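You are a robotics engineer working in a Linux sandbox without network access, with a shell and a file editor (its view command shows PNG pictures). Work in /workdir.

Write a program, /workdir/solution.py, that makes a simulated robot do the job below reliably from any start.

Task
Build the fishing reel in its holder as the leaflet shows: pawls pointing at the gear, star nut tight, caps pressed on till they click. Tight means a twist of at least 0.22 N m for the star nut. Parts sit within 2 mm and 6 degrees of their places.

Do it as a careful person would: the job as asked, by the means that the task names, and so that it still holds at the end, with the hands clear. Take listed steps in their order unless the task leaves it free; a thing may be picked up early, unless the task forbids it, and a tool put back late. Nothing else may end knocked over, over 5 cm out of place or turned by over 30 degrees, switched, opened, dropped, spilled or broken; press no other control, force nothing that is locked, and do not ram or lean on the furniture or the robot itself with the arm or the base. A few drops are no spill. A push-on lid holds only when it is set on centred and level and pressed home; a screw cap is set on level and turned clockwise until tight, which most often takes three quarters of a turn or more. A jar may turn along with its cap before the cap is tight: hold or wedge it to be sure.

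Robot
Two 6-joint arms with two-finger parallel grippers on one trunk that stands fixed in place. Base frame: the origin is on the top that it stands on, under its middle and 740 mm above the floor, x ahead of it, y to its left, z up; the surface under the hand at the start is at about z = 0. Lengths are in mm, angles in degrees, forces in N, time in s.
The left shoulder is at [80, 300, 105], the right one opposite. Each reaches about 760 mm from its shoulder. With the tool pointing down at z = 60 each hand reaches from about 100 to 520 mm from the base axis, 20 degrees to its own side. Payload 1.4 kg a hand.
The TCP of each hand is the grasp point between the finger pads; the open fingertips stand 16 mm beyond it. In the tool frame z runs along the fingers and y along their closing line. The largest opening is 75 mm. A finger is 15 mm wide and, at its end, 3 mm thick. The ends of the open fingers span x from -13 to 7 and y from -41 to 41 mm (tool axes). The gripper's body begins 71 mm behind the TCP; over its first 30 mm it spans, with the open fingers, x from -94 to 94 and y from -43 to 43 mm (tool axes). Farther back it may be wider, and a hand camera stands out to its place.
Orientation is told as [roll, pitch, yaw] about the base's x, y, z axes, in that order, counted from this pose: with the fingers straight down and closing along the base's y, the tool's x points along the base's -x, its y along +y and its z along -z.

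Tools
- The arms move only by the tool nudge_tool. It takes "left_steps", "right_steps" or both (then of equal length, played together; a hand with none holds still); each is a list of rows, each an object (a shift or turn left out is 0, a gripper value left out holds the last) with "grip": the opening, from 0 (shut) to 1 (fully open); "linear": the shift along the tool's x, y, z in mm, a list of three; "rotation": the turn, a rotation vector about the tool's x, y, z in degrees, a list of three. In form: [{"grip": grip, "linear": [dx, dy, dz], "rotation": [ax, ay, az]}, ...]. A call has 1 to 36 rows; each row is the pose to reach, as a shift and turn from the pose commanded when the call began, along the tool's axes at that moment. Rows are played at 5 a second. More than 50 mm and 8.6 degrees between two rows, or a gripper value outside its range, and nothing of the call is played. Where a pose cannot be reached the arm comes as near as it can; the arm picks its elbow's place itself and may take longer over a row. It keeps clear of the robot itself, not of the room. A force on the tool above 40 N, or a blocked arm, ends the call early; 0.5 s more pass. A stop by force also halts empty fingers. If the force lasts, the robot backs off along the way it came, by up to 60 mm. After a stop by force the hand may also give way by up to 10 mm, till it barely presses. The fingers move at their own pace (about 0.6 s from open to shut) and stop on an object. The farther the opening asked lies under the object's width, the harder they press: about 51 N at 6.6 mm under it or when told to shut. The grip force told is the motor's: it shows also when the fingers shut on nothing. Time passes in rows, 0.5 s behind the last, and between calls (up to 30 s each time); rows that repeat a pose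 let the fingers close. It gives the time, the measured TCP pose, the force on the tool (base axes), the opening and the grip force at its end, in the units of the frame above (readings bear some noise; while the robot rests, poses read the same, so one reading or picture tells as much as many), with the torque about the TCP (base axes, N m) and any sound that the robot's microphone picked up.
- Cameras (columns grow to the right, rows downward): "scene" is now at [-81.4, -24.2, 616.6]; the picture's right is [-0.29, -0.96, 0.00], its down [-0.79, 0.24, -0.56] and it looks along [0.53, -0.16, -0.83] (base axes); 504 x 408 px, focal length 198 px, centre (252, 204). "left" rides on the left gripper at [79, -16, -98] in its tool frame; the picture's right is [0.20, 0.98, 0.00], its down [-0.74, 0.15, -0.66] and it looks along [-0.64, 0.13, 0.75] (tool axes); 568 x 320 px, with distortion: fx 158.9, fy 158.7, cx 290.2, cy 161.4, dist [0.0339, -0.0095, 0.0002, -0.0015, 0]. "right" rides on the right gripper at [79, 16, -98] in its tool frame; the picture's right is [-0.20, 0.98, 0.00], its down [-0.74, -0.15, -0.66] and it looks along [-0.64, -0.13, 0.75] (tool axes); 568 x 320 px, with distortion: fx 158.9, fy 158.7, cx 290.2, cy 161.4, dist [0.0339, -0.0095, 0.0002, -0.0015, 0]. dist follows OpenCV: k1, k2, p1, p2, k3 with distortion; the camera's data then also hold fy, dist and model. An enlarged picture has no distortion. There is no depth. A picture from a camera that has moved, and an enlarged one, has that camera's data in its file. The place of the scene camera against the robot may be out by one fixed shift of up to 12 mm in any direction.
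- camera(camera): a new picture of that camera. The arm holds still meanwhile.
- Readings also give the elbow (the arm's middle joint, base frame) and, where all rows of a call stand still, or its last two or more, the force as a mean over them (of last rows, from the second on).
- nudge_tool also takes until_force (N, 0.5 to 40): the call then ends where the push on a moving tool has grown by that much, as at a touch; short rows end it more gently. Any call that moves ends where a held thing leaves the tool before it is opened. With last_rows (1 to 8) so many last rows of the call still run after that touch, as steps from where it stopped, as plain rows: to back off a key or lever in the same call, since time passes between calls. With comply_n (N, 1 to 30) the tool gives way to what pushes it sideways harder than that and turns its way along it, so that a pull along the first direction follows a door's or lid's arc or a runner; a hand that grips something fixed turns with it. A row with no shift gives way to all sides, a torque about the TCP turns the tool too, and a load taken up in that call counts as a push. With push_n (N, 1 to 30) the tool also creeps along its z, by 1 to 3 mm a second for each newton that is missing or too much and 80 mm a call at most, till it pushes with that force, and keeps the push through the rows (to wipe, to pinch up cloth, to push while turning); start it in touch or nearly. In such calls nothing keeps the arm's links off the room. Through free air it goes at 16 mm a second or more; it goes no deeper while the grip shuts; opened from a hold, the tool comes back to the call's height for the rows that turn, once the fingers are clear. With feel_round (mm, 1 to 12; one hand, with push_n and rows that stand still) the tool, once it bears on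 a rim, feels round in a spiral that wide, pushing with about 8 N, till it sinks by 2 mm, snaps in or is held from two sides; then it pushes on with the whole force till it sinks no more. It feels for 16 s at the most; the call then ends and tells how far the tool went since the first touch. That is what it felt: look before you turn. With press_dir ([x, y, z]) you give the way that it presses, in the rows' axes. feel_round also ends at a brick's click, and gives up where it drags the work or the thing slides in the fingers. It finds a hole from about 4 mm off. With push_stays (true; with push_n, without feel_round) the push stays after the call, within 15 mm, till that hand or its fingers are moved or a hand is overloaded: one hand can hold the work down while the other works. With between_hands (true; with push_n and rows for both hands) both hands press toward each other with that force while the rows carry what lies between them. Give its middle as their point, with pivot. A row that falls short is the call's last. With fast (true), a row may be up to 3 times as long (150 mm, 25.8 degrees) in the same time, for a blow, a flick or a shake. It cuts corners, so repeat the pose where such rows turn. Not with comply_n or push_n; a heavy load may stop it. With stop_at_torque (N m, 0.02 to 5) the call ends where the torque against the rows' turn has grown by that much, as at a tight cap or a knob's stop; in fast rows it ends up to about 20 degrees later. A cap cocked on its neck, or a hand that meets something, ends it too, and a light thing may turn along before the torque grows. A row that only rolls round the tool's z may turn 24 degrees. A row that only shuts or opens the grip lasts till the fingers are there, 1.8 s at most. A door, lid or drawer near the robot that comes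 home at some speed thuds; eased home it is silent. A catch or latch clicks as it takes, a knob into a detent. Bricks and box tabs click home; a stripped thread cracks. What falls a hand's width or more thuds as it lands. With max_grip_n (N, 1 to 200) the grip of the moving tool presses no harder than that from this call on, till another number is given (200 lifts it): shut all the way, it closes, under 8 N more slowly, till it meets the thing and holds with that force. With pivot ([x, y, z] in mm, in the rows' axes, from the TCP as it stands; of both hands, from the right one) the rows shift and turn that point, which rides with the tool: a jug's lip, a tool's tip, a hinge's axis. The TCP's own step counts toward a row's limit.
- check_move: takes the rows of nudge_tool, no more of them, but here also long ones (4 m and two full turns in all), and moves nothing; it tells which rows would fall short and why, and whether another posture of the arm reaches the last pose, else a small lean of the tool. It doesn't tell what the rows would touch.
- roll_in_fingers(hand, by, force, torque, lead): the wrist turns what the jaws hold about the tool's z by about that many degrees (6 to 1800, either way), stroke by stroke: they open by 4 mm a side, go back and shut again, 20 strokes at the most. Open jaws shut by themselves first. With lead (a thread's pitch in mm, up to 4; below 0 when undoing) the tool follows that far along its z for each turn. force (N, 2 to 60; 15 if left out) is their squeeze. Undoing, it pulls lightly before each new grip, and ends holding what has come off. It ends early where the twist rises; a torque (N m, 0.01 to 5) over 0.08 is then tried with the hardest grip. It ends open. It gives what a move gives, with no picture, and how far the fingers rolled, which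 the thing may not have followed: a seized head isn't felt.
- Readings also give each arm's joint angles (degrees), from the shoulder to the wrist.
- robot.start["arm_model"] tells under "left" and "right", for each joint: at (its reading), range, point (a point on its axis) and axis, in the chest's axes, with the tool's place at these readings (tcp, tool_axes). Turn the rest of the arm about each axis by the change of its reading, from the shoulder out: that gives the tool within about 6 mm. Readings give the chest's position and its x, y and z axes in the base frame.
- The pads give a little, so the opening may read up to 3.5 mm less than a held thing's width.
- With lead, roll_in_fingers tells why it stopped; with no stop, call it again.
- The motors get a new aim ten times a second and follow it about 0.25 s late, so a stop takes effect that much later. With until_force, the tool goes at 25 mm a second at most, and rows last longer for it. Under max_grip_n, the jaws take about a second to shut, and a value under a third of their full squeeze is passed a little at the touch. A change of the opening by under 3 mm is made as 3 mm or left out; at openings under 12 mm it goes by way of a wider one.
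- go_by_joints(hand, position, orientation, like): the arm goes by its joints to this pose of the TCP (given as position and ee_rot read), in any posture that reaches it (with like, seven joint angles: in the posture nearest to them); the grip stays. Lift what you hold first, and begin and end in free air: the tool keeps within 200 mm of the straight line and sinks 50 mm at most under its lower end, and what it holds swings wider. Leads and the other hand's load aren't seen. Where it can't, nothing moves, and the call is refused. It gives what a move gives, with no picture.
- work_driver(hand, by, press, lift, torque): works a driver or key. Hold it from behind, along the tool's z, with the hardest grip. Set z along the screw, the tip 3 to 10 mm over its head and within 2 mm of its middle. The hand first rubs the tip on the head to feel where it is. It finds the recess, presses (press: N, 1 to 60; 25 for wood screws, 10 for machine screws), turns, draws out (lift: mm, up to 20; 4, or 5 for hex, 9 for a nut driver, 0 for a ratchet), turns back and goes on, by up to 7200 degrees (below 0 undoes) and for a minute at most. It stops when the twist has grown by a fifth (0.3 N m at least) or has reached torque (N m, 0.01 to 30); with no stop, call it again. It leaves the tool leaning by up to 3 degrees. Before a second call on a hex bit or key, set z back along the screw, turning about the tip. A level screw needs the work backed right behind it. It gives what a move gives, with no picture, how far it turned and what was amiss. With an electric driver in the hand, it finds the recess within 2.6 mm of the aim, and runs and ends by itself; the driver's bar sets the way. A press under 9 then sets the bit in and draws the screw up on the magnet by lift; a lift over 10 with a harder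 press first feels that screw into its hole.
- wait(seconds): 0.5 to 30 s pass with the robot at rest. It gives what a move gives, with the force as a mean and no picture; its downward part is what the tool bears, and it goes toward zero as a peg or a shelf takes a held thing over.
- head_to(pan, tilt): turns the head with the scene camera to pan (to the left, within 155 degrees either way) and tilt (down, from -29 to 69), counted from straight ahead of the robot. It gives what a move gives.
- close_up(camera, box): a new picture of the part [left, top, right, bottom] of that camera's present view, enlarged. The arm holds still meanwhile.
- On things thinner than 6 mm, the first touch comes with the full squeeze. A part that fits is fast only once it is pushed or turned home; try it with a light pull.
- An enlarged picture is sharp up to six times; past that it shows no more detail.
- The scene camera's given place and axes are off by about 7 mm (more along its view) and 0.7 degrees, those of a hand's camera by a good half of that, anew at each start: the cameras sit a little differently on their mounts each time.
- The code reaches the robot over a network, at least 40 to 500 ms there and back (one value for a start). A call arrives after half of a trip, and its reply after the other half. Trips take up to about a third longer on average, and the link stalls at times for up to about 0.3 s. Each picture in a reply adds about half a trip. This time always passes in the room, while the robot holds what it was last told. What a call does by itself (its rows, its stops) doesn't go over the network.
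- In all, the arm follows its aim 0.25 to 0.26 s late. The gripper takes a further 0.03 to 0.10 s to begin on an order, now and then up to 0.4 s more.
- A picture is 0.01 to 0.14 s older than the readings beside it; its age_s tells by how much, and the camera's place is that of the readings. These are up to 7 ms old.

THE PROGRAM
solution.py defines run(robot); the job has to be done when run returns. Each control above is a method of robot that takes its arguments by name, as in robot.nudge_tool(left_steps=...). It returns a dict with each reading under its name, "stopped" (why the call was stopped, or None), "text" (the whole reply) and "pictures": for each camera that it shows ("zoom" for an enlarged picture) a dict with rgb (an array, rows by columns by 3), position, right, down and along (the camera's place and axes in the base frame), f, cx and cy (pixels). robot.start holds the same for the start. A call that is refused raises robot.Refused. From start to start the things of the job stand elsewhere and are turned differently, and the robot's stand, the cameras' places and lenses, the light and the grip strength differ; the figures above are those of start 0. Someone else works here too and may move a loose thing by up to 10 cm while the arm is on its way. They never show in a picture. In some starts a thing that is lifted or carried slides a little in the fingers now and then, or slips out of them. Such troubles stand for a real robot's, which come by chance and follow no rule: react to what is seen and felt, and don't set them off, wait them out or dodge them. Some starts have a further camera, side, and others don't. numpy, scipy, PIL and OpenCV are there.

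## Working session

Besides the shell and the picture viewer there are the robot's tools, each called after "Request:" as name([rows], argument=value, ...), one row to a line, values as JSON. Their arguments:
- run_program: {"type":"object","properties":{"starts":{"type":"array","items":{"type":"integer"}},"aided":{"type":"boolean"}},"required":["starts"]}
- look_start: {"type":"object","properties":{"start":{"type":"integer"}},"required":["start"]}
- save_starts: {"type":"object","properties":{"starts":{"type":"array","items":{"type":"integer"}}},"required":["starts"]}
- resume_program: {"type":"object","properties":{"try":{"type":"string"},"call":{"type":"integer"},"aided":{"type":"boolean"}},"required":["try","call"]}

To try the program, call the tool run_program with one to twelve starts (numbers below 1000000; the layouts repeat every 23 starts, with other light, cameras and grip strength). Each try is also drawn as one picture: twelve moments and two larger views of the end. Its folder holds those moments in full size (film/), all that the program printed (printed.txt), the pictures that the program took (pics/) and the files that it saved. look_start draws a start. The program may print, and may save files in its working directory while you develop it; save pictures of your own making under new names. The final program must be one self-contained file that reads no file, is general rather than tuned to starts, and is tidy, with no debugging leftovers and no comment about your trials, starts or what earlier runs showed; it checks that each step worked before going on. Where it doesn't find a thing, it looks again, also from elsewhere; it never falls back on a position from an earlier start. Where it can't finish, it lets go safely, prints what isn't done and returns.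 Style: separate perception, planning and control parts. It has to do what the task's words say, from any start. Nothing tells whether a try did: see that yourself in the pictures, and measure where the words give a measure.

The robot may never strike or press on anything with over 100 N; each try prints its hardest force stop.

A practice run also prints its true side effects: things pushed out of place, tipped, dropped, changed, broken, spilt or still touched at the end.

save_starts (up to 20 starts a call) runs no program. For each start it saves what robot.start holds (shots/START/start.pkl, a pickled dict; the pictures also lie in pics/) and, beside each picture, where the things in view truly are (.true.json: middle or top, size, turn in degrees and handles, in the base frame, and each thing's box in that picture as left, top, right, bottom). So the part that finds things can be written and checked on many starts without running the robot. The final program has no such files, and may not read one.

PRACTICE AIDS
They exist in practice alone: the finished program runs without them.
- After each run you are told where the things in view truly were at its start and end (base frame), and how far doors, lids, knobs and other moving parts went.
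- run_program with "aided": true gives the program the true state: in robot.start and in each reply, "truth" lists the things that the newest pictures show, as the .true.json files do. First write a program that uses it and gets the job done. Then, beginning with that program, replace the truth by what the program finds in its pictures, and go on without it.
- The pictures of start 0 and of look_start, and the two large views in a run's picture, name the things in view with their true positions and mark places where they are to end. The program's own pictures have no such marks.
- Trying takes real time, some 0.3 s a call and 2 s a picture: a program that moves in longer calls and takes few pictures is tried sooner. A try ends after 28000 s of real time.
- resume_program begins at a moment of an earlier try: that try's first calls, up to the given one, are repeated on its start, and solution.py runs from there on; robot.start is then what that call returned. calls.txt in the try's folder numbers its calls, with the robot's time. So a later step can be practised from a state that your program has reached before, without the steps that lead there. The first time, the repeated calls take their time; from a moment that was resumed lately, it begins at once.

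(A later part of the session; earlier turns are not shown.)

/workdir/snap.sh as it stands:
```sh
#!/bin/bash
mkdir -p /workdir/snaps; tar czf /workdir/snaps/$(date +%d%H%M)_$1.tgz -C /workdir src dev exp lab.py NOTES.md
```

Request:
run_program(starts=[69,71,74,76,78,83,84,85,86,87,88,89], aided=true)

```text
start 69: the program ran to its end; ended at 1956 s after 1080 calls; force stops 0; side effects: none; picture: runs/038_start69/film.png
truly, at the start (base frame, mm): reel back plate middle [184.0, -76.0, 49.0], turned 140.0 degrees; ratchet gear middle [70.0, 152.0, 5.0], turned 41.0 degrees; ball bearing middle [520.0, -95.0, 4.0], turned 180.0 degrees; line spool middle [628.0, -484.0, 29.0], turned 125.0 degrees; ball bearing middle [349.0, -14.0, 4.0], turned -120.0 degrees; cork washer middle [633.0, -281.0, 17.0], turned -59.0 degrees; pressure plate middle [353.0, -442.0, 4.0], turned 97.0 degrees; spacer sleeve middle [815.0, -326.0, 6.0], turned -22.0 degrees; reel handle middle [764.0, -285.0, 13.0], turned 85.0 degrees; reel handle middle [571.0, -165.0, 13.0], turned -42.0 degrees; line guard middle [391.0, -70.0, 21.0], turned 149.0 degrees; star nut middle [455.0, -388.0, 6.0], turned 153.0 degrees; spindle cap middle [687.0, -345.0, 7.0], turned 49.0 degrees; handle cap middle [493.0, -63.0, 7.0], turned 124.0 degrees; sea line box middle [354.0, 354.0, 55.0], turned -37.0 degrees; washer rest middle [633.0, -281.0, 8.0], turned -59.0 degrees
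truly, at the end (base frame, mm): reel back plate middle [402.0, -207.0, 67.0], turned -45.0 degrees; ball bearing middle [400.0, -209.0, 38.0], turned 165.0 degrees; line spool middle [399.0, -210.0, 65.0], turned 155.0 degrees; ball bearing middle [400.0, -209.0, 68.0], turned -80.0 degrees; cork washer middle [313.0, -231.0, 20.0], turned -56.0 degrees; pressure plate middle [353.0, -442.0, 4.0], turned 97.0 degrees; spacer sleeve middle [815.0, -326.0, 6.0], turned -22.0 degrees; reel handle middle [764.0, -285.0, 13.0], turned 85.0 degrees; reel handle middle [571.0, -165.0, 13.0], turned -42.0 degrees; line guard middle [391.0, -70.0, 21.0], turned 149.0 degrees; star nut middle [455.0, -388.0, 6.0], turned 153.0 degrees; handle cap middle [493.0, -63.0, 7.0], turned 124.0 degrees; sea line box middle [354.0, 354.0, 55.0], turned -37.0 degrees
455 Once more: DROP bearing
976 Once more: DROP cork washer
1011 Once more: the cork washer isn't between the fingers
1044 Once more: the cork washer slipped out of the fingers
1940 Stopped: no cork washer is to be seen. Not done: cork washer, pressure plate, sleeve, star nut, spindle cap, handle, handle, handle cap, handle cap, line guard

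start 71: the program ran to its end; ended at 4659 s after 3195 calls; force stops 0; side effects: none; picture: runs/038_start71/film.png
truly, at the start (base frame, mm): reel back plate middle [381.0, 310.0, 49.0], turned -69.0 degrees; check pawl middle [275.0, 447.0, 5.0], turned -113.0 degrees; ratchet gear middle [582.0, 357.0, 5.0], turned -23.0 degrees; ball bearing middle [533.0, 398.0, 4.0], turned -103.0 degrees; line spool middle [-79.0, -99.0, 29.0], turned -126.0 degrees; ball bearing middle [695.0, 330.0, 4.0], turned 150.0 degrees; cork washer middle [304.0, -34.0, 17.0], turned -142.0 degrees; pressure plate middle [381.0, 80.0, 4.0], turned -33.0 degrees; spacer sleeve middle [399.0, 2.0, 6.0], turned -176.0 degrees; reel handle middle [167.0, 204.0, 13.0], turned 74.0 degrees; reel handle middle [146.0, 5.0, 13.0], turned -44.0 degrees; star nut middle [143.0, 127.0, 6.0], turned -119.0 degrees; spindle cap middle [164.0, -157.0, 7.0], turned 95.0 degrees; handle cap middle [581.0, 244.0, 7.0], turned -55.0 degrees; handle cap middle [549.0, 143.0, 7.0], turned 128.0 degrees; reel grease box middle [255.0, -396.0, 30.0], turned -137.0 degrees
truly, at the end (base frame, mm): reel back plate middle [289.0, 163.0, 67.0], turned -135.0 degrees; check pawl middle [301.0, 136.0, 30.0], turned 44.0 degrees; ratchet gear middle [582.0, 357.0, 5.0], turned -23.0 degrees; ball bearing middle [533.0, 398.0, 4.0], turned -103.0 degrees; line spool middle [-79.0, -99.0, 29.0], turned -126.0 degrees; ball bearing middle [695.0, 330.0, 4.0], turned 150.0 degrees; cork washer middle [302.0, -30.0, 17.0], turned -147.0 degrees; pressure plate middle [381.0, 80.0, 4.0], turned -33.0 degrees; spacer sleeve middle [397.0, 6.0, 6.0], turned -175.0 degrees; reel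 handle middle [167.0, 204.0, 13.0], turned 74.0 degrees; reel handle middle [146.0, 5.0, 13.0], turned -44.0 degrees; line guard middle [198.0, 462.0, 21.0], turned 73.0 degrees; star nut middle [143.0, 127.0, 6.0], turned -119.0 degrees; spindle cap middle [164.0, -157.0, 7.0], turned 95.0 degrees; handle cap middle [581.0, 244.0, 7.0], turned -55.0 degrees; handle cap middle [549.0, 143.0, 7.0], turned 128.0 degrees
152 Once more: DROP pawl
180 Once more: the pawl slipped out of the fingers
324 Once more: the tipped pawl 90 isn't where it was
792 Once more: the tipped pawl 90 isn't where it was
1287 Once more: the tipped pawl 90 isn't where it was
1371 Once more: the tipped pawl 90 isn't where it was
2071 Once more: the pawl isn't between the fingers
2081 Once more: the tipped pawl 90 isn't where it was
2090 Once more: the tipped pawl 90 isn't where it was
2097 Once more: the pawl isn't where it was
2264 Once more: the tipped pawl 90 isn't where it was
2358 Once more: the tipped pawl 90 isn't where it was
2500 Once more: the tipped pawl 90 isn't where it was
2598 Once more: the tipped pawl 90 isn't where it was
3284 Once more: the pawl can't be brought to its place
3304 Once more: the tipped pawl 90 isn't where it was
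3959 Once more: the tipped pawl 90 isn't where it was
3963 Once more: the tipped pawl 90 isn't where it was
4058 Once more: the tipped pawl 90 isn't where it was
4368 Once more: the tipped pawl 90 isn't where it was
4497 Once more: the tipped pawl 90 isn't where it was
4653 Once more: the tipped pawl 90 isn't where it was
4653 Stopped: the pawl isn't fitted. Not done: pawl, gear, bearing, spool, bearing, cork washer, pressure plate, sleeve, star nut, spindle cap, handle, handle, handle cap, handle cap, line guard

start 74: the program ran to its end; ended at 1892 s after 1639 calls; force stops 1, the hardest at 72 N; side effects: none; picture: runs/038_start74/film.png
truly, at the start (base frame, mm): reel back plate middle [184.0, -128.0, 49.0], turned 112.0 degrees; ratchet gear middle [225.0, 61.0, 5.0], turned 73.0 degrees; ball bearing middle [393.0, -77.0, 4.0], turned 85.0 degrees; line spool middle [509.0, -408.0, 29.0], turned -160.0 degrees; ball bearing middle [296.0, 107.0, 4.0], turned 98.0 degrees; cork washer middle [593.0, -258.0, 17.0], turned -43.0 degrees; pressure plate middle [647.0, -598.0, 4.0], turned 75.0 degrees; spacer sleeve middle [624.0, -210.0, 6.0], turned -47.0 degrees; reel handle middle [506.0, -570.0, 13.0], turned -18.0 degrees; reel handle middle [363.0, -469.0, 13.0], turned -25.0 degrees; line guard middle [50.0, 52.0, 21.0], turned -46.0 degrees; star nut middle [636.0, -343.0, 6.0], turned -173.0 degrees; handle cap middle [357.0, -43.0, 7.0], turned 5.0 degrees; handle cap middle [448.0, -46.0, 7.0], turned -42.0 degrees; sea line box middle [354.0, 354.0, 55.0], turned -37.0 degrees
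truly, at the end (base frame, mm): reel back plate middle [402.0, -205.0, 67.0], turned -46.0 degrees; ratchet gear middle [399.0, -208.0, 30.0], turned 20.0 degrees; ball bearing middle [399.0, -208.0, 68.0], turned -22.0 degrees; line spool middle [399.0, -208.0, 65.0], turned 154.0 degrees; ball bearing middle [399.0, -208.0, 38.0], turned 64.0 degrees; cork washer middle [399.0, -208.0, 74.0], turned -32.0 degrees; spacer sleeve middle [399.0, -208.0, 89.0], turned -50.0 degrees; line guard middle [350.0, -255.0, 44.0], turned -46.0 degrees; star nut middle [399.0, -208.0, 101.0], turned -167.0 degrees; handle cap middle [362.0, -190.0, 92.0], turned -35.0 degrees; handle cap middle [436.0, -226.0, 92.0], turned -69.0 degrees
163 Once more: DROP back plate
267 Once more: DROP pawl
350 Once more: DROP pawl
510 Once more: DROP bearing
666 Once more: DROP spool
1656 Once more: DROP handle
1883 The reel is built.

start 76: the program ran to its end; ended at 2690 s after 4086 calls; force stops 0; side effects: none; picture: runs/038_start76/film.png
truly, at the start (base frame, mm): reel back plate middle [789.0, 315.0, 49.0], turned -47.0 degrees; check pawl middle [598.0, 294.0, 5.0], turned 11.0 degrees; ratchet gear middle [711.0, 413.0, 5.0], turned -67.0 degrees; ball bearing middle [469.0, 189.0, 4.0], turned 110.0 degrees; line spool middle [172.0, 192.0, 29.0], turned -115.0 degrees; ball bearing middle [534.0, 221.0, 4.0], turned -72.0 degrees; cork washer middle [193.0, -16.0, 17.0], turned -148.0 degrees; pressure plate middle [165.0, -93.0, 4.0], turned -107.0 degrees; spacer sleeve middle [88.0, -29.0, 6.0], turned -91.0 degrees; reel handle middle [325.0, 298.0, 13.0], turned 5.0 degrees; reel handle middle [316.0, -10.0, 13.0], turned 24.0 degrees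; line guard middle [420.0, 260.0, 21.0], turned 2.0 degrees; star nut middle [220.0, -220.0, 6.0], turned -32.0 degrees; spindle cap middle [89.0, -180.0, 7.0], turned -81.0 degrees; handle cap middle [613.0, 227.0, 7.0], turned -149.0 degrees; handle cap middle [514.0, 144.0, 7.0], turned -72.0 degrees
truly, at the end (base frame, mm): reel back plate middle [357.0, 168.0, 74.0], turned -145.0 degrees; check pawl middle [382.0, 187.0, 35.0], turned -143.0 degrees; ratchet gear middle [356.0, 169.0, 36.0], turned -106.0 degrees; ball bearing middle [354.0, 171.0, 74.0], turned 44.0 degrees; line spool middle [355.0, 171.0, 71.0], turned -146.0 degrees; pressure plate middle [354.0, 172.0, 85.0], turned -77.0 degrees; reel handle middle [325.0, 298.0, 13.0], turned 5.0 degrees; reel handle middle [316.0, -10.0, 13.0], turned 24.0 degrees; line guard middle [420.0, 260.0, 21.0], turned 2.0 degrees; star nut middle [353.0, 173.0, 106.0], turned -122.0 degrees; spindle cap middle [89.0, -180.0, 7.0], turned -81.0 degrees; handle cap middle [613.0, 227.0, 7.0], turned -149.0 degrees; handle cap middle [514.0, 144.0, 7.0], turned -72.0 degrees; leaflet middle [-171.0, -833.0, 133.0], turned -135.0 degrees; lantern hood middle [-361.0, -544.0, 18.0], turned -135.0 degrees; reel grease box middle [325.0, -396.0, 30.0], turned -137.0 degrees
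206 Once more: the pawl can't be reached this way
229 Once more: DROP pawl
451 Once more: the tipped pawl slipped out of the fingers
660 Once more: DROP gear
684 Once more: the gear slipped out of the fingers
1626 Once more: the arm was stopped on its way
1765 Once more: the spindle cap can't be brought to its place
1874 Once more: the arm was stopped on its way
1940 Once more: the arm was stopped on its way
2009 Once more: the arm was stopped on its way
2080 Once more: the spindle cap isn't where it was
2153 Once more: the spindle cap isn't where it was
2197 Once more: the spindle cap isn't where it was
2233 Once more: the spindle cap isn't where it was
2269 Once more: the spindle cap isn't where it was
2310 Once more: the spindle cap isn't where it was
2352 Once more: the spindle cap isn't where it was
2395 Once more: the spindle cap isn't where it was
2436 Once more: the spindle cap isn't where it was
2479 Once more: the spindle cap isn't where it was
2523 Once more: the spindle cap isn't where it was
2564 Once more: the spindle cap isn't where it was
2606 Once more: the spindle cap isn't where it was
2647 Once more: the spindle cap isn't where it was
2688 Once more: the spindle cap isn't where it was
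2688 Stopped: the spindle cap isn't fitted. Not done: spindle cap, handle, handle, handle cap, handle cap, line guard

start 78: the program ran to its end; ended at 2738 s after 2112 calls; force stops 0; side effects: none; picture: runs/038_start78/film.png
truly, at the start (base frame, mm): reel back plate middle [292.0, 389.0, 49.0], turned 36.0 degrees; check pawl middle [543.0, 375.0, 5.0], turned -83.0 degrees; ratchet gear middle [800.0, 451.0, 5.0], turned 116.0 degrees; ball bearing middle [665.0, 303.0, 4.0], turned 121.0 degrees; line spool middle [165.0, 75.0, 29.0], turned -117.0 degrees; ball bearing middle [431.0, 330.0, 4.0], turned 83.0 degrees; cork washer middle [434.0, 21.0, 17.0], turned -165.0 degrees; pressure plate middle [106.0, -55.0, 4.0], turned -143.0 degrees; spacer sleeve middle [335.0, -89.0, 6.0], turned -141.0 degrees; reel handle middle [291.0, -211.0, 13.0], turned -99.0 degrees; line guard middle [500.0, 332.0, 21.0], turned 142.0 degrees; star nut middle [201.0, -129.0, 6.0], turned -76.0 degrees; handle cap middle [503.0, 121.0, 7.0], turned 160.0 degrees; handle cap middle [529.0, 172.0, 7.0], turned 109.0 degrees; reel grease box middle [325.0, -396.0, 30.0], turned -137.0 degrees; leaflet middle [548.0, -114.0, 133.0], turned -140.0 degrees
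truly, at the end (base frame, mm): reel back plate middle [360.0, 163.0, 67.0], turned -135.0 degrees; check pawl middle [335.0, 143.0, 29.0], turned 44.0 degrees; ratchet gear middle [358.0, 165.0, 29.0], turned 130.0 degrees; ball bearing middle [357.0, 165.0, 68.0], turned 90.0 degrees; line spool middle [358.0, 165.0, 64.0], turned -132.0 degrees; ball bearing middle [357.0, 165.0, 38.0], turned 43.0 degrees; cork washer middle [358.0, 165.0, 74.0], turned -168.0 degrees; pressure plate middle [358.0, 165.0, 79.0], turned -86.0 degrees; line guard middle [310.0, 214.0, 44.0], turned 45.0 degrees; handle cap middle [385.0, 196.0, 92.0], turned 178.0 degrees; leaflet middle [-171.0, -833.0, 133.0], turned -135.0 degrees; lantern hood middle [-361.0, -544.0, 18.0], turned -135.0 degrees; wire guard middle [-410.0, -693.0, 48.0], turned -135.0 degrees; reel grease box middle [325.0, -396.0, 30.0], turned -137.0 degrees
246 Once more: DROP pawl
430 Once more: DROP gear
449 Once more: the gear isn't where it was
462 Once more: the gear isn't where it was
478 Once more: the gear isn't where it was
493 Once more: the gear isn't where it was
530 Once more: the gear isn't where it was
1220 Once more: DROP star nut
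1714 Once more: DROP spindle cap
2248 Once more: DROP handle
2392 Once more: DROP handle cap
2423 Once more: the tipped handle cap 90 isn't between the fingers
2446 Once more: the tipped handle cap 90 isn't between the fingers
2467 Once more: the tipped handle cap 90 isn't between the fingers
2491 Once more: the tipped handle cap 90 isn't between the fingers
2553 Once more: no free way for the arm
2729 The reel is built.

start 83: the program ran to its end; ended at 2683 s after 2025 calls; force stops 0; side effects: none; picture: runs/038_start83/film.png
truly, at the start (base frame, mm): reel back plate middle [283.0, -56.0, 49.0], turned 144.0 degrees; ratchet gear middle [230.0, 55.0, 5.0], turned 12.0 degrees; ball bearing middle [518.0, -33.0, 4.0], turned -66.0 degrees; line spool middle [245.0, -412.0, 29.0], turned -128.0 degrees; ball bearing middle [376.0, 87.0, 4.0], turned 37.0 degrees; cork washer middle [654.0, -231.0, 17.0], turned -65.0 degrees; pressure plate middle [803.0, -274.0, 4.0], turned 171.0 degrees; spacer sleeve middle [476.0, -356.0, 6.0], turned -77.0 degrees; reel handle middle [311.0, -286.0, 13.0], turned -98.0 degrees; reel handle middle [551.0, -538.0, 13.0], turned -55.0 degrees; line guard middle [168.0, -3.0, 21.0], turned -137.0 degrees; star nut middle [431.0, -445.0, 6.0], turned -55.0 degrees; handle cap middle [490.0, -74.0, 7.0], turned -85.0 degrees; handle cap middle [502.0, -265.0, 7.0], turned -47.0 degrees; sea line box middle [354.0, 354.0, 55.0], turned -37.0 degrees; washer rest middle [654.0, -231.0, 8.0], turned -65.0 degrees
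truly, at the end (base frame, mm): reel back plate middle [402.0, -206.0, 67.0], turned -46.0 degrees; ball bearing middle [399.0, -208.0, 68.0], turned -87.0 degrees; line spool middle [399.0, -209.0, 64.0], turned -52.0 degrees; ball bearing middle [399.0, -209.0, 38.0], turned -6.0 degrees; cork washer middle [399.0, -208.0, 73.0], turned -84.0 degrees; pressure plate middle [399.0, -209.0, 79.0], turned 173.0 degrees; reel handle middle [373.0, -177.0, 72.0], turned 33.0 degrees; line guard middle [350.0, -256.0, 44.0], turned 134.0 degrees; star nut middle [399.0, -208.0, 100.0], turned -74.0 degrees; spindle cap middle [399.0, -208.0, 115.0], turned 46.0 degrees; handle cap middle [424.0, -241.0, 92.0], turned -31.0 degrees; handle cap middle [374.0, -176.0, 92.0], turned -26.0 degrees
171 Once more: DROP pawl
387 Once more: DROP pawl
764 Once more: DROP bearing
895 Once more: DROP cork washer
1625 Once more: DROP spindle cap
1920 Once more: DROP handle cap
2662 The reel is built.

start 84: the program ran to its end; ended at 2752 s after 1797 calls; force stops 0; side effects: none; picture: runs/038_start84/film.png
truly, at the start (base frame, mm): reel back plate middle [258.0, -54.0, 49.0], turned 128.0 degrees; ratchet gear middle [257.0, 126.0, 5.0], turned 138.0 degrees; ball bearing middle [156.0, 177.0, 4.0], turned -78.0 degrees; line spool middle [345.0, -383.0, 29.0], turned 36.0 degrees; ball bearing middle [204.0, 211.0, 4.0], turned 71.0 degrees; cork washer middle [597.0, -292.0, 17.0], turned -63.0 degrees; pressure plate middle [540.0, -113.0, 4.0], turned -140.0 degrees; spacer sleeve middle [518.0, -477.0, 6.0], turned 75.0 degrees; reel handle middle [807.0, -388.0, 13.0], turned 93.0 degrees; line guard middle [264.0, -317.0, 21.0], turned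 -64.0 degrees; star nut middle [545.0, -349.0, 6.0], turned -165.0 degrees; handle cap middle [338.0, 88.0, 7.0], turned -114.0 degrees; handle cap middle [420.0, -1.0, 7.0], turned -26.0 degrees; sea line box middle [354.0, 354.0, 55.0], turned -37.0 degrees; washer rest middle [597.0, -292.0, 8.0], turned -63.0 degrees; leaflet middle [647.0, -29.0, 133.0], turned -44.0 degrees
truly, at the end (base frame, mm): reel back plate middle [402.0, -207.0, 67.0], turned -45.0 degrees; line spool middle [399.0, -210.0, 64.0], turned -45.0 degrees; cork washer middle [400.0, -209.0, 74.0], turned -166.0 degrees; pressure plate middle [400.0, -209.0, 79.0], turned -176.0 degrees; reel handle middle [371.0, -181.0, 72.0], turned -11.0 degrees; line guard middle [351.0, -258.0, 44.0], turned -45.0 degrees; star nut middle [399.0, -209.0, 100.0], turned 110.0 degrees; spindle cap middle [399.0, -209.0, 115.0], turned 81.0 degrees; handle cap middle [428.0, -239.0, 92.0], turned -171.0 degrees; handle cap middle [370.0, -181.0, 92.0], turned -55.0 degrees
152 Once more: DROP back plate
428 Once more: DROP pawl
520 Once more: DROP gear
1014 Once more: DROP cork washer
1025 Once more: the cork washer isn't where it was
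1036 Once more: the cork washer isn't where it was
1045 Once more: the cork washer isn't where it was
1054 Once more: the cork washer isn't where it was
1064 Once more: the cork washer isn't where it was
1074 Once more: the cork washer isn't where it was
1084 Once more: the cork washer isn't where it was
1094 Once more: the cork washer isn't where it was
1103 Once more: the cork washer isn't where it was
1112 Once more: the cork washer isn't where it was
1122 Once more: the cork washer isn't where it was
1133 Once more: the cork washer isn't where it was
1142 Once more: the cork washer isn't where it was
1153 Once more: the cork washer isn't where it was
1163 Once more: the cork washer isn't where it was
1173 Once more: the cork washer isn't where it was
1182 Once more: the cork washer isn't where it was
1192 Once more: the cork washer isn't where it was
1442 Once more: DROP star nut
2319 Once more: DROP handle
2741 The reel is built.

start 85: the program ran to its end; ended at 4235 s after 2893 calls; force stops 2, the hardest at 51 N; side effects: hire lantern leaflet was pushed out of place; picture: runs/038_start85/film.png
truly, at the start (base frame, mm): reel back plate middle [515.0, 390.0, 49.0], turned -135.0 degrees; check pawl middle [385.0, 499.0, 5.0], turned 14.0 degrees; check pawl middle [408.0, 448.0, 5.0], turned -116.0 degrees; ratchet gear middle [607.0, 600.0, 5.0], turned -6.0 degrees; ball bearing middle [706.0, 514.0, 4.0], turned 160.0 degrees; line spool middle [240.0, 133.0, 29.0], turned 130.0 degrees; cork washer middle [343.0, 35.0, 17.0], turned -152.0 degrees; reel handle middle [433.0, 75.0, 13.0], turned 141.0 degrees; line guard middle [647.0, 319.0, 21.0], turned 119.0 degrees; star nut middle [29.0, 161.0, 6.0], turned 158.0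 degrees; handle cap middle [608.0, 294.0, 7.0], turned 70.0 degrees; handle cap middle [428.0, 358.0, 7.0], turned -142.0 degrees; reel grease box middle [325.0, -325.0, 30.0], turned -137.0 degrees; washer rest middle [343.0, 35.0, 8.0], turned -152.0 degrees; leaflet middle [578.0, -21.0, 133.0], turned -136.0 degrees
truly, at the end (base frame, mm): reel back plate middle [360.0, 235.0, 67.0], turned -136.0 degrees; check pawl middle [380.0, 259.0, 29.0], turned -138.0 degrees; check pawl middle [335.0, 216.0, 29.0], turned 42.0 degrees; ratchet gear middle [357.0, 238.0, 30.0], turned 20.0 degrees; line spool middle [358.0, 238.0, 65.0], turned -112.0 degrees; cork washer middle [358.0, 238.0, 74.0], turned -121.0 degrees; reel handle middle [373.0, 276.0, 73.0], turned -173.0 degrees; line guard middle [647.0, 319.0, 21.0], turned 119.0 degrees; star nut middle [358.0, 238.0, 101.0], turned 103.0 degrees; handle cap middle [342.0, 200.0, 92.0], turned 62.0 degrees; handle cap middle [373.0, 347.0, 9.0], turned 15.0 degrees; leaflet middle [-188.0, -684.0, 133.0], turned -95.0 degrees; lantern hood middle [-361.0, -474.0, 18.0], turned -135.0 degrees; reel grease box middle [325.0, -325.0, 30.0], turned -137.0 degrees
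123 Once more: DROP pawl
306 Once more: DROP gear
601 Once more: DROP bearing
726 Once more: DROP cork washer
1272 Once more: DROP star nut
1330 Once more: the star nut isn't between the fingers
1366 Once more: the star nut isn't between the fingers
1386 Once more: the star nut can't be reached this way
1406 Once more: the star nut can't be reached this way
1426 Once more: the star nut isn't where it was
1452 Once more: the star nut isn't where it was
1493 Once more: the star nut isn't where it was
1512 Once more: the star nut isn't where it was
1556 Once more: the star nut isn't where it was
1847 Once more: no free way for the arm
1893 Once more: no free way for the arm
1972 Once more: the arm was stopped on its way
2450 Once more: DROP handle
2711 Once more: DROP handle cap
2806 Once more: the handle cap can't be brought to its place
2879 Once more: the handle cap can't be brought to its place
2952 Once more: the handle cap can't be brought to its place
3027 Once more: the handle cap can't be brought to its place
3101 Once more: the handle cap can't be brought to its place
3175 Once more: the handle cap can't be brought to its place
3247 Once more: the handle cap can't be brought to its place
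3321 Once more: the handle cap can't be brought to its place
3395 Once more: the handle cap can't be brought to its place
3468 Once more: the handle cap can't be brought to its place
3541 Once more: the handle cap can't be brought to its place
3615 Once more: the handle cap can't be brought to its place
3688 Once more: the handle cap can't be brought to its place
3762 Once more: the handle cap can't be brought to its place
3834 Once more: the handle cap can't be brought to its place
3907 Once more: the handle cap can't be brought to its place
3979 Once more: the handle cap can't be brought to its place
4053 Once more: the handle cap can't be brought to its place
4125 Once more: the handle cap can't be brought to its place
4198 Once more: the handle cap can't be brought to its place
4198 Stopped: the handle cap isn't fitted. Not done: handle cap, line guard

start 86: the program ran to its end; ended at 2708 s after 1771 calls; force stops 0; side effects: none; picture: runs/038_start86/film.png
truly, at the start (base frame, mm): reel back plate middle [267.0, -90.0, 49.0], turned -20.0 degrees; check pawl middle [78.0, -114.0, 5.0], turned -95.0 degrees; check pawl middle [93.0, 9.0, 5.0], turned -3.0 degrees; ratchet gear middle [168.0, 108.0, 5.0], turned 164.0 degrees; ball bearing middle [152.0, 31.0, 4.0], turned 111.0 degrees; line spool middle [341.0, -381.0, 29.0], turned -139.0 degrees; ball bearing middle [276.0, 85.0, 4.0], turned 60.0 degrees; cork washer middle [625.0, -220.0, 17.0], turned -44.0 degrees; pressure plate middle [468.0, -107.0, 4.0], turned -153.0 degrees; spacer sleeve middle [634.0, -322.0, 6.0], turned 24.0 degrees; reel handle middle [714.0, -305.0, 13.0], turned -157.0 degrees; line guard middle [145.0, -199.0, 21.0], turned 165.0 degrees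; handle cap middle [414.0, 150.0, 7.0], turned 140.0 degrees; handle cap middle [444.0, 24.0, 7.0], turned 166.0 degrees; sea line box middle [354.0, 354.0, 55.0], turned -37.0 degrees; washer rest middle [625.0, -220.0, 8.0], turned -44.0 degrees
truly, at the end (base frame, mm): reel back plate middle [402.0, -205.0, 67.0], turned -46.0 degrees; line spool middle [400.0, -208.0, 65.0], turned 150.0 degrees; pressure plate middle [400.0, -208.0, 79.0], turned -175.0 degrees; reel handle middle [364.0, -188.0, 72.0], turned -42.0 degrees; line guard middle [351.0, -255.0, 44.0], turned 134.0 degrees; star nut middle [400.0, -208.0, 101.0], turned -168.0 degrees; spindle cap middle [400.0, -208.0, 115.0], turned 129.0 degrees; handle cap middle [364.0, -188.0, 92.0], turned 37.0 degrees; handle cap middle [436.0, -228.0, 92.0], turned 137.0 degrees
224 Once more: DROP pawl
549 Once more: DROP bearing
893 Once more: DROP bearing
1199 Once more: DROP pressure plate
1439 Once more: DROP star nut
2021 Once more: DROP spindle cap
2622 Once more: the line guard can't be lined up
2696 The reel is built.

start 87: the program ran to its end; ended at 3277 s after 2614 calls; force stops 0; side effects: none; picture: runs/038_start87/film.png
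truly, at the start (base frame, mm): reel back plate middle [247.0, -50.0, 49.0], turned -45.0 degrees; check pawl middle [127.0, 29.0, 5.0], turned 106.0 degrees; ratchet gear middle [311.0, 157.0, 5.0], turned 108.0 degrees; ball bearing middle [284.0, -193.0, 4.0], turned 125.0 degrees; line spool middle [304.0, -324.0, 29.0], turned -6.0 degrees; ball bearing middle [364.0, -76.0, 4.0], turned -73.0 degrees; cork washer middle [553.0, -268.0, 17.0], turned -22.0 degrees; pressure plate middle [559.0, -575.0, 4.0], turned 113.0 degrees; spacer sleeve middle [435.0, -362.0, 6.0], turned -123.0 degrees; reel handle middle [663.0, -247.0, 13.0], turned 66.0 degrees; line guard middle [364.0, 116.0, 21.0], turned 108.0 degrees; star nut middle [645.0, -343.0, 6.0], turned -41.0 degrees; spindle cap middle [823.0, -376.0, 7.0], turned -57.0 degrees; handle cap middle [430.0, 51.0, 7.0], turned -30.0 degrees; handle cap middle [515.0, -113.0, 7.0], turned -88.0 degrees; sea line box middle [354.0, 353.0, 55.0], turned -37.0 degrees
truly, at the end (base frame, mm): reel back plate middle [403.0, -205.0, 67.0], turned -45.0 degrees; ratchet gear middle [400.0, -208.0, 30.0], turned 66.0 degrees; line spool middle [400.0, -208.0, 65.0], turned -23.0 degrees; pressure plate middle [400.0, -207.0, 79.0], turned 154.0 degrees; reel handle middle [363.0, -192.0, 73.0], turned 89.0 degrees; line guard middle [352.0, -255.0, 44.0], turned 134.0 degrees; star nut middle [401.0, -208.0, 101.0], turned 14.0 degrees; spindle cap middle [401.0, -208.0, 115.0], turned -22.0 degrees; handle cap middle [438.0, -224.0, 92.0], turned -62.0 degrees; handle cap middle [362.0, -191.0, 92.0], turned -37.0 degrees; sea line box middle [354.0, 353.0, 55.0], turned -37.0 degrees
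114 Once more: DROP back plate
556 Once more: DROP spool
741 Once more: DROP cork washer
963 Once more: the cork washer isn't where it was
1227 Once more: the cork washer isn't where it was
1488 Once more: the cork washer isn't where it was
1749 Once more: the cork washer isn't where it was
2002 Once more: the cork washer isn't where it was
2080 Once more: the cork washer isn't where it was
2255 Once more: the pressure plate won't go on
2409 Once more: DROP star nut
3138 Once more: DROP handle cap
3268 The reel is built.

start 88: the program ran to its end; ended at 2109 s after 1570 calls; force stops 0; side effects: none; picture: runs/038_start88/film.png
truly, at the start (base frame, mm): reel back plate middle [211.0, 384.0, 49.0], turned -23.0 degrees; check pawl middle [428.0, 377.0, 5.0], turned 57.0 degrees; ratchet gear middle [528.0, 458.0, 5.0], turned 28.0 degrees; ball bearing middle [521.0, 330.0, 4.0], turned 11.0 degrees; line spool middle [178.0, 169.0, 29.0], turned 48.0 degrees; cork washer middle [264.0, 74.0, 17.0], turned -147.0 degrees; pressure plate middle [253.0, -156.0, 4.0], turned -92.0 degrees; spacer sleeve middle [89.0, -86.0, 6.0], turned 112.0 degrees; reel handle middle [419.0, 126.0, 13.0], turned -121.0 degrees; reel handle middle [387.0, 90.0, 13.0], turned -172.0 degrees; line guard middle [299.0, 536.0, 21.0], turned 147.0 degrees; star nut middle [165.0, 18.0, 6.0], turned -86.0 degrees; spindle cap middle [297.0, -88.0, 7.0], turned -30.0 degrees; handle cap middle [553.0, 281.0, 7.0], turned -177.0 degrees; handle cap middle [485.0, 237.0, 7.0], turned 173.0 degrees; reel grease box middle [325.0, -325.0, 30.0], turned -137.0 degrees
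truly, at the end (base frame, mm): reel back plate middle [360.0, 233.0, 67.0], turned -135.0 degrees; check pawl middle [335.0, 213.0, 29.0], turned 42.0 degrees; ratchet gear middle [357.0, 236.0, 30.0], turned 2.0 degrees; ball bearing middle [358.0, 236.0, 38.0], turned -7.0 degrees; line spool middle [358.0, 236.0, 65.0], turned 64.0 degrees; cork washer middle [357.0, 236.0, 74.0], turned -121.0 degrees; pressure plate middle [358.0, 236.0, 79.0], turned -41.0 degrees; reel handle middle [340.0, 200.0, 73.0], turned -176.0 degrees; reel handle middle [375.0, 273.0, 73.0], turned -72.0 degrees; line guard middle [309.0, 284.0, 44.0], turned 45.0 degrees; star nut middle [358.0, 236.0, 101.0], turned -135.0 degrees; spindle cap middle [358.0, 236.0, 115.0], turned 31.0 degrees; handle cap middle [376.0, 273.0, 92.0], turned 173.0 degrees; handle cap middle [340.0, 199.0, 92.0], turned 119.0 degrees; leaflet middle [-171.0, -763.0, 133.0], turned -135.0 degrees; lantern hood middle [-361.0, -474.0, 18.0], turned -135.0 degrees
204 Once more: DROP pawl
341 Once more: no free way for the arm
341 Once more: no free way for the arm
341 Once more: no free way for the arm
350 Once more: the pawl isn't where it was
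554 Once more: DROP bearing
806 Once more: DROP bearing
983 Once more: DROP pressure plate
1147 Once more: DROP star nut
1649 Once more: DROP spindle cap
2099 The reel is built.

start 89: the program ran to its end; ended at 1863 s after 1643 calls; force stops 0; side effects: none; picture: runs/038_start89/film.png
truly, at the start (base frame, mm): reel back plate middle [228.0, -49.0, 49.0], turned -40.0 degrees; check pawl middle [70.0, -145.0, 5.0], turned 10.0 degrees; check pawl middle [177.0, 53.0, 5.0], turned -11.0 degrees; ratchet gear middle [321.0, 212.0, 5.0], turned 134.0 degrees; ball bearing middle [415.0, -12.0, 4.0], turned 173.0 degrees; line spool middle [278.0, -343.0, 29.0], turned 136.0 degrees; ball bearing middle [111.0, -182.0, 4.0], turned -167.0 degrees; cork washer middle [578.0, -173.0, 17.0], turned -45.0 degrees; pressure plate middle [625.0, -294.0, 4.0], turned -134.0 degrees; spacer sleeve middle [344.0, -451.0, 6.0], turned -116.0 degrees; reel handle middle [525.0, -335.0, 13.0], turned -172.0 degrees; reel handle middle [546.0, -286.0, 13.0], turned 42.0 degrees; line guard middle [170.0, -226.0, 21.0], turned 43.0 degrees; spindle cap middle [790.0, -351.0, 7.0], turned 123.0 degrees; handle cap middle [246.0, 106.0, 7.0], turned 177.0 degrees; handle cap middle [373.0, 93.0, 7.0], turned -55.0 degrees
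truly, at the end (base frame, mm): reel back plate middle [403.0, -206.0, 67.0], turned -45.0 degrees; ratchet gear middle [400.0, -209.0, 29.0], turned 108.0 degrees; ball bearing middle [400.0, -209.0, 38.0], turned -12.0 degrees; line spool middle [400.0, -209.0, 64.0], turned 133.0 degrees; cork washer middle [400.0, -210.0, 73.0], turned -65.0 degrees; pressure plate middle [400.0, -210.0, 79.0], turned -130.0 degrees; reel handle middle [372.0, -180.0, 72.0], turned -69.0 degrees; line guard middle [352.0, -257.0, 44.0], turned 135.0 degrees; star nut middle [400.0, -209.0, 100.0], turned -151.0 degrees; spindle cap middle [400.0, -209.0, 115.0], turned 95.0 degrees; handle cap middle [372.0, -180.0, 92.0], turned 147.0 degrees; handle cap middle [428.0, -239.0, 92.0], turned -117.0 degrees
166 Once more: DROP pawl
352 Once more: the gear isn't where it was
468 Once more: DROP bearing
659 Once more: DROP bearing
865 Once more: DROP pressure plate
977 Once more: the star nut slipped out of the fingers
1000 Once more: DROP star nut
1514 Once more: DROP spindle cap
1855 The reel is built.
```

```bash
cd /workdir && ./snap.sh ctx14b >/dev/null; grep -n -B9 -A5 "STOPPED" runs/038_start74/trace.txt | grep -B9 -A5 -i "force" | cut -c1-190 | head -24; echo; grep "TRUTH reel back plate" runs/038_start76/trace.txt | tail -8 | cut -c1-100; grep "==== FIT" runs/038_start76/trace.txt | cut -c1-40 | tr '\n' ';'
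```

```text
716- 718.7    slide [ 0.4 -0.6 -5.6] miss [-0.4 -0.1  1.3] 0.10 F [1.  0.3 1.1] load z 37.26
717- 720.2    slide [ 0.4  0.2 -6. ] miss [-0.3  0.3  5.8] 0.10 F [0.3 0.8 3.5] load z 37.06
718- 721.8    slide [ 0.3 -0.3 -6. ] miss [-0.4 -0.   5.8] 0.10 F [1.3 0.2 8.1] load z 36.90 push 3.00
719- 722.8       TRUTH reel back plate (402.0, -206.0, 67.0) -45.00
720- 722.8       TRUTH check pawl (376.0, -187.0, 29.0) -50.00
721- 722.8       TRUTH ratchet gear (398.0, -209.0, 30.0) 22.00
722- 722.8       TRUTH line spool (399.0, -208.0, 65.0) 154.00
723- 724.1   TEXT stops so far: 1, the hardest at 72 N
724- 724.1   TEXT stopped in row 2 (right hand): the force on the tool passed its limit at 72 N (the readings are from after the stop); the commanded pose is now the measured one
725: 724.1   STOPPED stopped in row 2 (right hand): the force on the tool passed its limit at 72 N (the readings are from after the stop); the commanded pose is now the measured one
726- 724.9   TEXT stops so far: 1, the hardest at 72 N
727- 726.9   TEXT stops so far: 1, the hardest at 72 N
728- 726.9    slide [ 0.   0.  51.5] miss [ 0.8  0.  -2.3] 0.10 F [-2.9 -0.8 -1. ] tip z 117.60
729- 726.9   follow #239 holder ok 0.74 306 tool [-0.  -0.1  0.4] [-0.  0. -0.] thing [-0.  0.] 0.10
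730- 726.9   follow #240 back plate ok 0.60 638 tool [ 0.2 -0.1 -0.3] [ 0.  0. -0.] thing [-0.7  0.3] 0.10

 177.8       TRUTH reel back plate (361.0, 163.0, 67.0) -135.00
 911.3       TRUTH reel back plate (361.0, 164.0, 67.0) -135.00
 915.3       TRUTH reel back plate (359.0, 164.0, 67.0) -136.00
 971.8       TRUTH reel back plate (360.0, 164.0, 67.0) -136.00
 973.2       TRUTH reel back plate (360.0, 164.0, 67.0) -135.00
1224.9       TRUTH reel back plate (359.0, 164.0, 67.0) -135.00
1529.1       TRUTH reel back plate (361.0, 164.0, 67.0) -136.00
2115.4       TRUTH reel back plate (357.0, 168.0, 74.0) -145.00 tilt 5
  96.2 ==== FIT 0 back plate call 110 cp; 185.1 ==== FIT 1 pawl call 186 cpu 63; 413.8 ==== FIT 2 pawl call 389 cpu 114; 583.7 ==== FIT 3 gear call 535 cpu 138; 740.4 ==== FIT 4 bearing call 673 cpu 1; 839.9 ==== FIT 1 pawl call 753 cpu 170; 864.7 ==== FIT 2 pawl call 779 cpu 173; 864.7 ==== FIT 5 spool call 782 cpu 174; 921.2 ==== FIT 6 bearing call 841 cpu 1;1024.1 ==== FIT 7 cork washer call 922 c;1077.3 ==== FIT 8 pressure plate call 96;1127.5 ==== FIT 9 sleeve call 1011 cpu 2;1184.9 ==== FIT 10 star nut call 1065 cp;1583.8 ==== FIT 11 spindle cap call 1333;
```

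```bash
cd /workdir && sed -n 706,716p runs/038_start74/trace.txt | grep -v TRUTH| cut -c1-130; sed -n 690,722p runs/038_start74/trace.txt | grep "TRUTH line spool" | tail -3; grep "TRUTH ball bearing (\(39\|40\)" runs/038_start74/trace.txt | head -8 | cut -c1-80| tail -3; echo; awk '$1>1583 && $1<2156' runs/038_start76/trace.txt | grep -E "PICK|DRAG|PRINT|STOPPED|TRUTH (spindle|reel b)|TEXT.*(would|short|as far)|SET_DOWN" | cut -c1-210 | awk '!s[$2 $3 $4 $5 $6 $7 $8 $9 $10 $11 $12 $13]++' | head -30; awk '$1>2080 && $1<2120' runs/038_start76/trace.txt | grep -E "travel" | cut -c1-150
```

```text
 711.7    slide [ 0.3  0.5 -9. ] miss [-0.3  0.5  0.3] 0.20 F [ 1.3  0.1 -0.8] load z 76.17
 713.0    slide [ 0.3 -0.5 -9. ] miss [ 0.1 -0.3  2.4] 0.00 F [ 1.3  0.6 -0.9] load z 69.60
 714.6    slide [-0.1  0.3 -9. ] miss [-0.1  0.1  1.9] 0.10 F [-0.5  0.4 -0.1] load z 62.49
 715.9    slide [ 0.1 -0.1 -9. ] miss [-0.7 -0.1 -1.6] 0.30 F [ 0.   0.2 -1.1] load z 51.91
 717.3    slide [ 0.7  0.1 -9. ] miss [-0.5  0.6 -1.3] 0.20 F [ 0.9  0.1 -0.4] load z 41.63
 718.7    slide [ 0.4 -0.6 -5.6] miss [-0.4 -0.1  1.3] 0.10 F [1.  0.3 1.1] load z 37.26
 715.9       TRUTH line spool (399.0, -209.0, 69.0) 155.00
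 717.3       TRUTH line spool (399.0, -209.0, 65.0) 155.00
 722.8       TRUTH line spool (399.0, -208.0, 65.0) 154.00
 575.6       TRUTH ball bearing (400.0, -210.0, 120.0) 61.00
 576.6       TRUTH ball bearing (400.0, -210.0, 114.0) 61.00
 578.1       TRUTH ball bearing (399.0, -210.0, 106.0) 61.00

1613.1 PICK right spindle cap [  84.4 -191.3    0. ] r 111 way -47 lean -8 spare 6.00
1625.5   STOPPED stopped in row 31 (right hand): the arm was blocked (arm near the robot's body); the commanded pose is now the measured one
1625.5 PRINT Once more: the arm was stopped on its way
1644.6 DRAG spindle cap r 491 None
1644.6 DRAG blocker of spindle cap None
1764.9 DRAG spindle cap r 111 None
1764.9 PRINT Once more: the spindle cap can't be brought to its place
1864.0 PICK left spindle cap [  88.9 -179.8    0. ] r 480 way -33 lean 44 spare 6.00
1873.5   STOPPED stopped in row 4 (left hand): the arm was blocked (arm near the robot's body); the commanded pose is now the measured one
1915.3 DRAG spindle cap r 478 ('lean', 54, 'q', array([-80,  20, 130, -28,  -6, -83]), 'style', (12.500000000000002, 90), 'len', 45)
1939.6   STOPPED stopped in row 29 (left hand): the arm was blocked (arm near the robot's body); the commanded pose is now the measured one
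1994.8 PICK left spindle cap [  91.2 -173.5    0. ] r 474 way -33 lean 38 spare 6.00
2009.0   STOPPED stopped in row 18 (left hand): the arm was blocked (arm near the robot's body); the commanded pose is now the measured one
2066.2 PICK left spindle cap [  90.7 -171.4    0. ] r 472 way -19 lean 44 spare 6.00
2080.2   TEXT left hand out of reach, approached as far as the arm can: row 21 (row 21: the arm would meet the robot's body; short by 14.0 mm and 4.0 degrees)
2080.2 PRINT Once more: the spindle cap isn't where it was
2115.4       TRUTH reel back plate (357.0, 168.0, 74.0) -145.00 tilt 5
2080.2  travel left [[88, -136, 81]]
2083.0  travel left [[206, 554, 211], [12, 586, 211]]
2092.7  travel left [[12, 586, 211], [206, 554, 211], [76, 95, 69]]
```

```bash
cd /workdir && awk '$1>2040 && $1<2156' runs/038_start76/trace.txt | grep -E "travel|survey|round|STOP|TRUTH reel b" | sed 's/ err.*//' | cut -c1-130; echo; grep -E "PICK.*spindle cap|STOPPED|closed 17" runs/034*/trace.txt | cut -c1-110 | tail -5;  awk '$1>1612 && $1<1626' runs/038_start76/trace.txt | cut -c1-150 | head -4; grep "PICK right spool" runs/038_start74/trace.txt; grep -A14 "PICK right spool" runs/038_start74/trace.txt | grep -E "closed|held" | cut -c1-130
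```

```text
2041.3  travel right [[18, -516, 219], [1, -610, 219]]
2049.4  travel left [[90, -141, 81]]
2059.1  round #508 ['spindle cap 0.60 [  92.5 -176.2]']
2059.1  travel left [[97, 144, 201], [127, -179, 61]]
2066.2  travel left [[75, 80, 38], [92, -163, 38]]
2080.2  travel left [[88, -136, 81]]
2083.0  round #514 ['spindle cap 0.60 [  91.6 -171.7]']
2083.0  travel left [[206, 554, 211], [12, 586, 211]]
2092.7  travel left [[12, 586, 211], [206, 554, 211], [76, 95, 69]]
2115.4       TRUTH reel back plate (357.0, 168.0, 74.0) -145.00 tilt 5
2122.7  travel left [[139, 110, 259], [12, 586, 259], [12, 586, 211]]
2134.5  travel right [[17, -515, 217], [122, -156, 61]]
2141.3  travel right [[18, -516, 219], [1, -610, 219]]
2149.3  travel left [[-16, 582, 293], [104, -143, 81]]
2153.2  round None []
2153.2  travel left [[122, -96, 144]]

2269.1 PICK right spindle cap [  83.2 -184.3    0. ] r 118 way -33 lean -8 spare 6.00
2337.2 PICK right spindle cap [  83.4 -183.9    0. ] r 118 way -18 lean -24 spare 6.00
2376.5   closed 17.70 53.40
2415.1 PICK left spindle cap [280.5 -77.6   0. ] r 437 way 14 lean 10 spare 6.00
2426.7   closed 17.70 54.00
1613.1  plan spindle cap None
1613.1 PICK right spindle cap [  84.4 -191.3    0. ] r 111 way -47 lean -8 spare 6.00
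1613.1  travel right [[19, -516, 220], [85, -190, 39]]
1625.5   TEXT stops so far: 1
 646.5 PICK right spool [ 513.9 -409.2    0. ] r 466 way 33 lean 17 spare 6.00
 675.4 PICK right spool [ 467.4 -388.5    0. ] r 416 way 27 lean 17 spare 6.00
 661.8   closed 35.30 58.20
 663.2   held #215 spool 0.63 gap 35.30 d [0.5 0.  0.2] [-0.1  0.2  0.1] wide 0.63
 690.6   closed 35.30 58.00
 691.9   held #226 spool 0.63 gap 35.30 d [ 0.4 -0.   0.1] [-0.1  0.   0. ] wide 0.64
```

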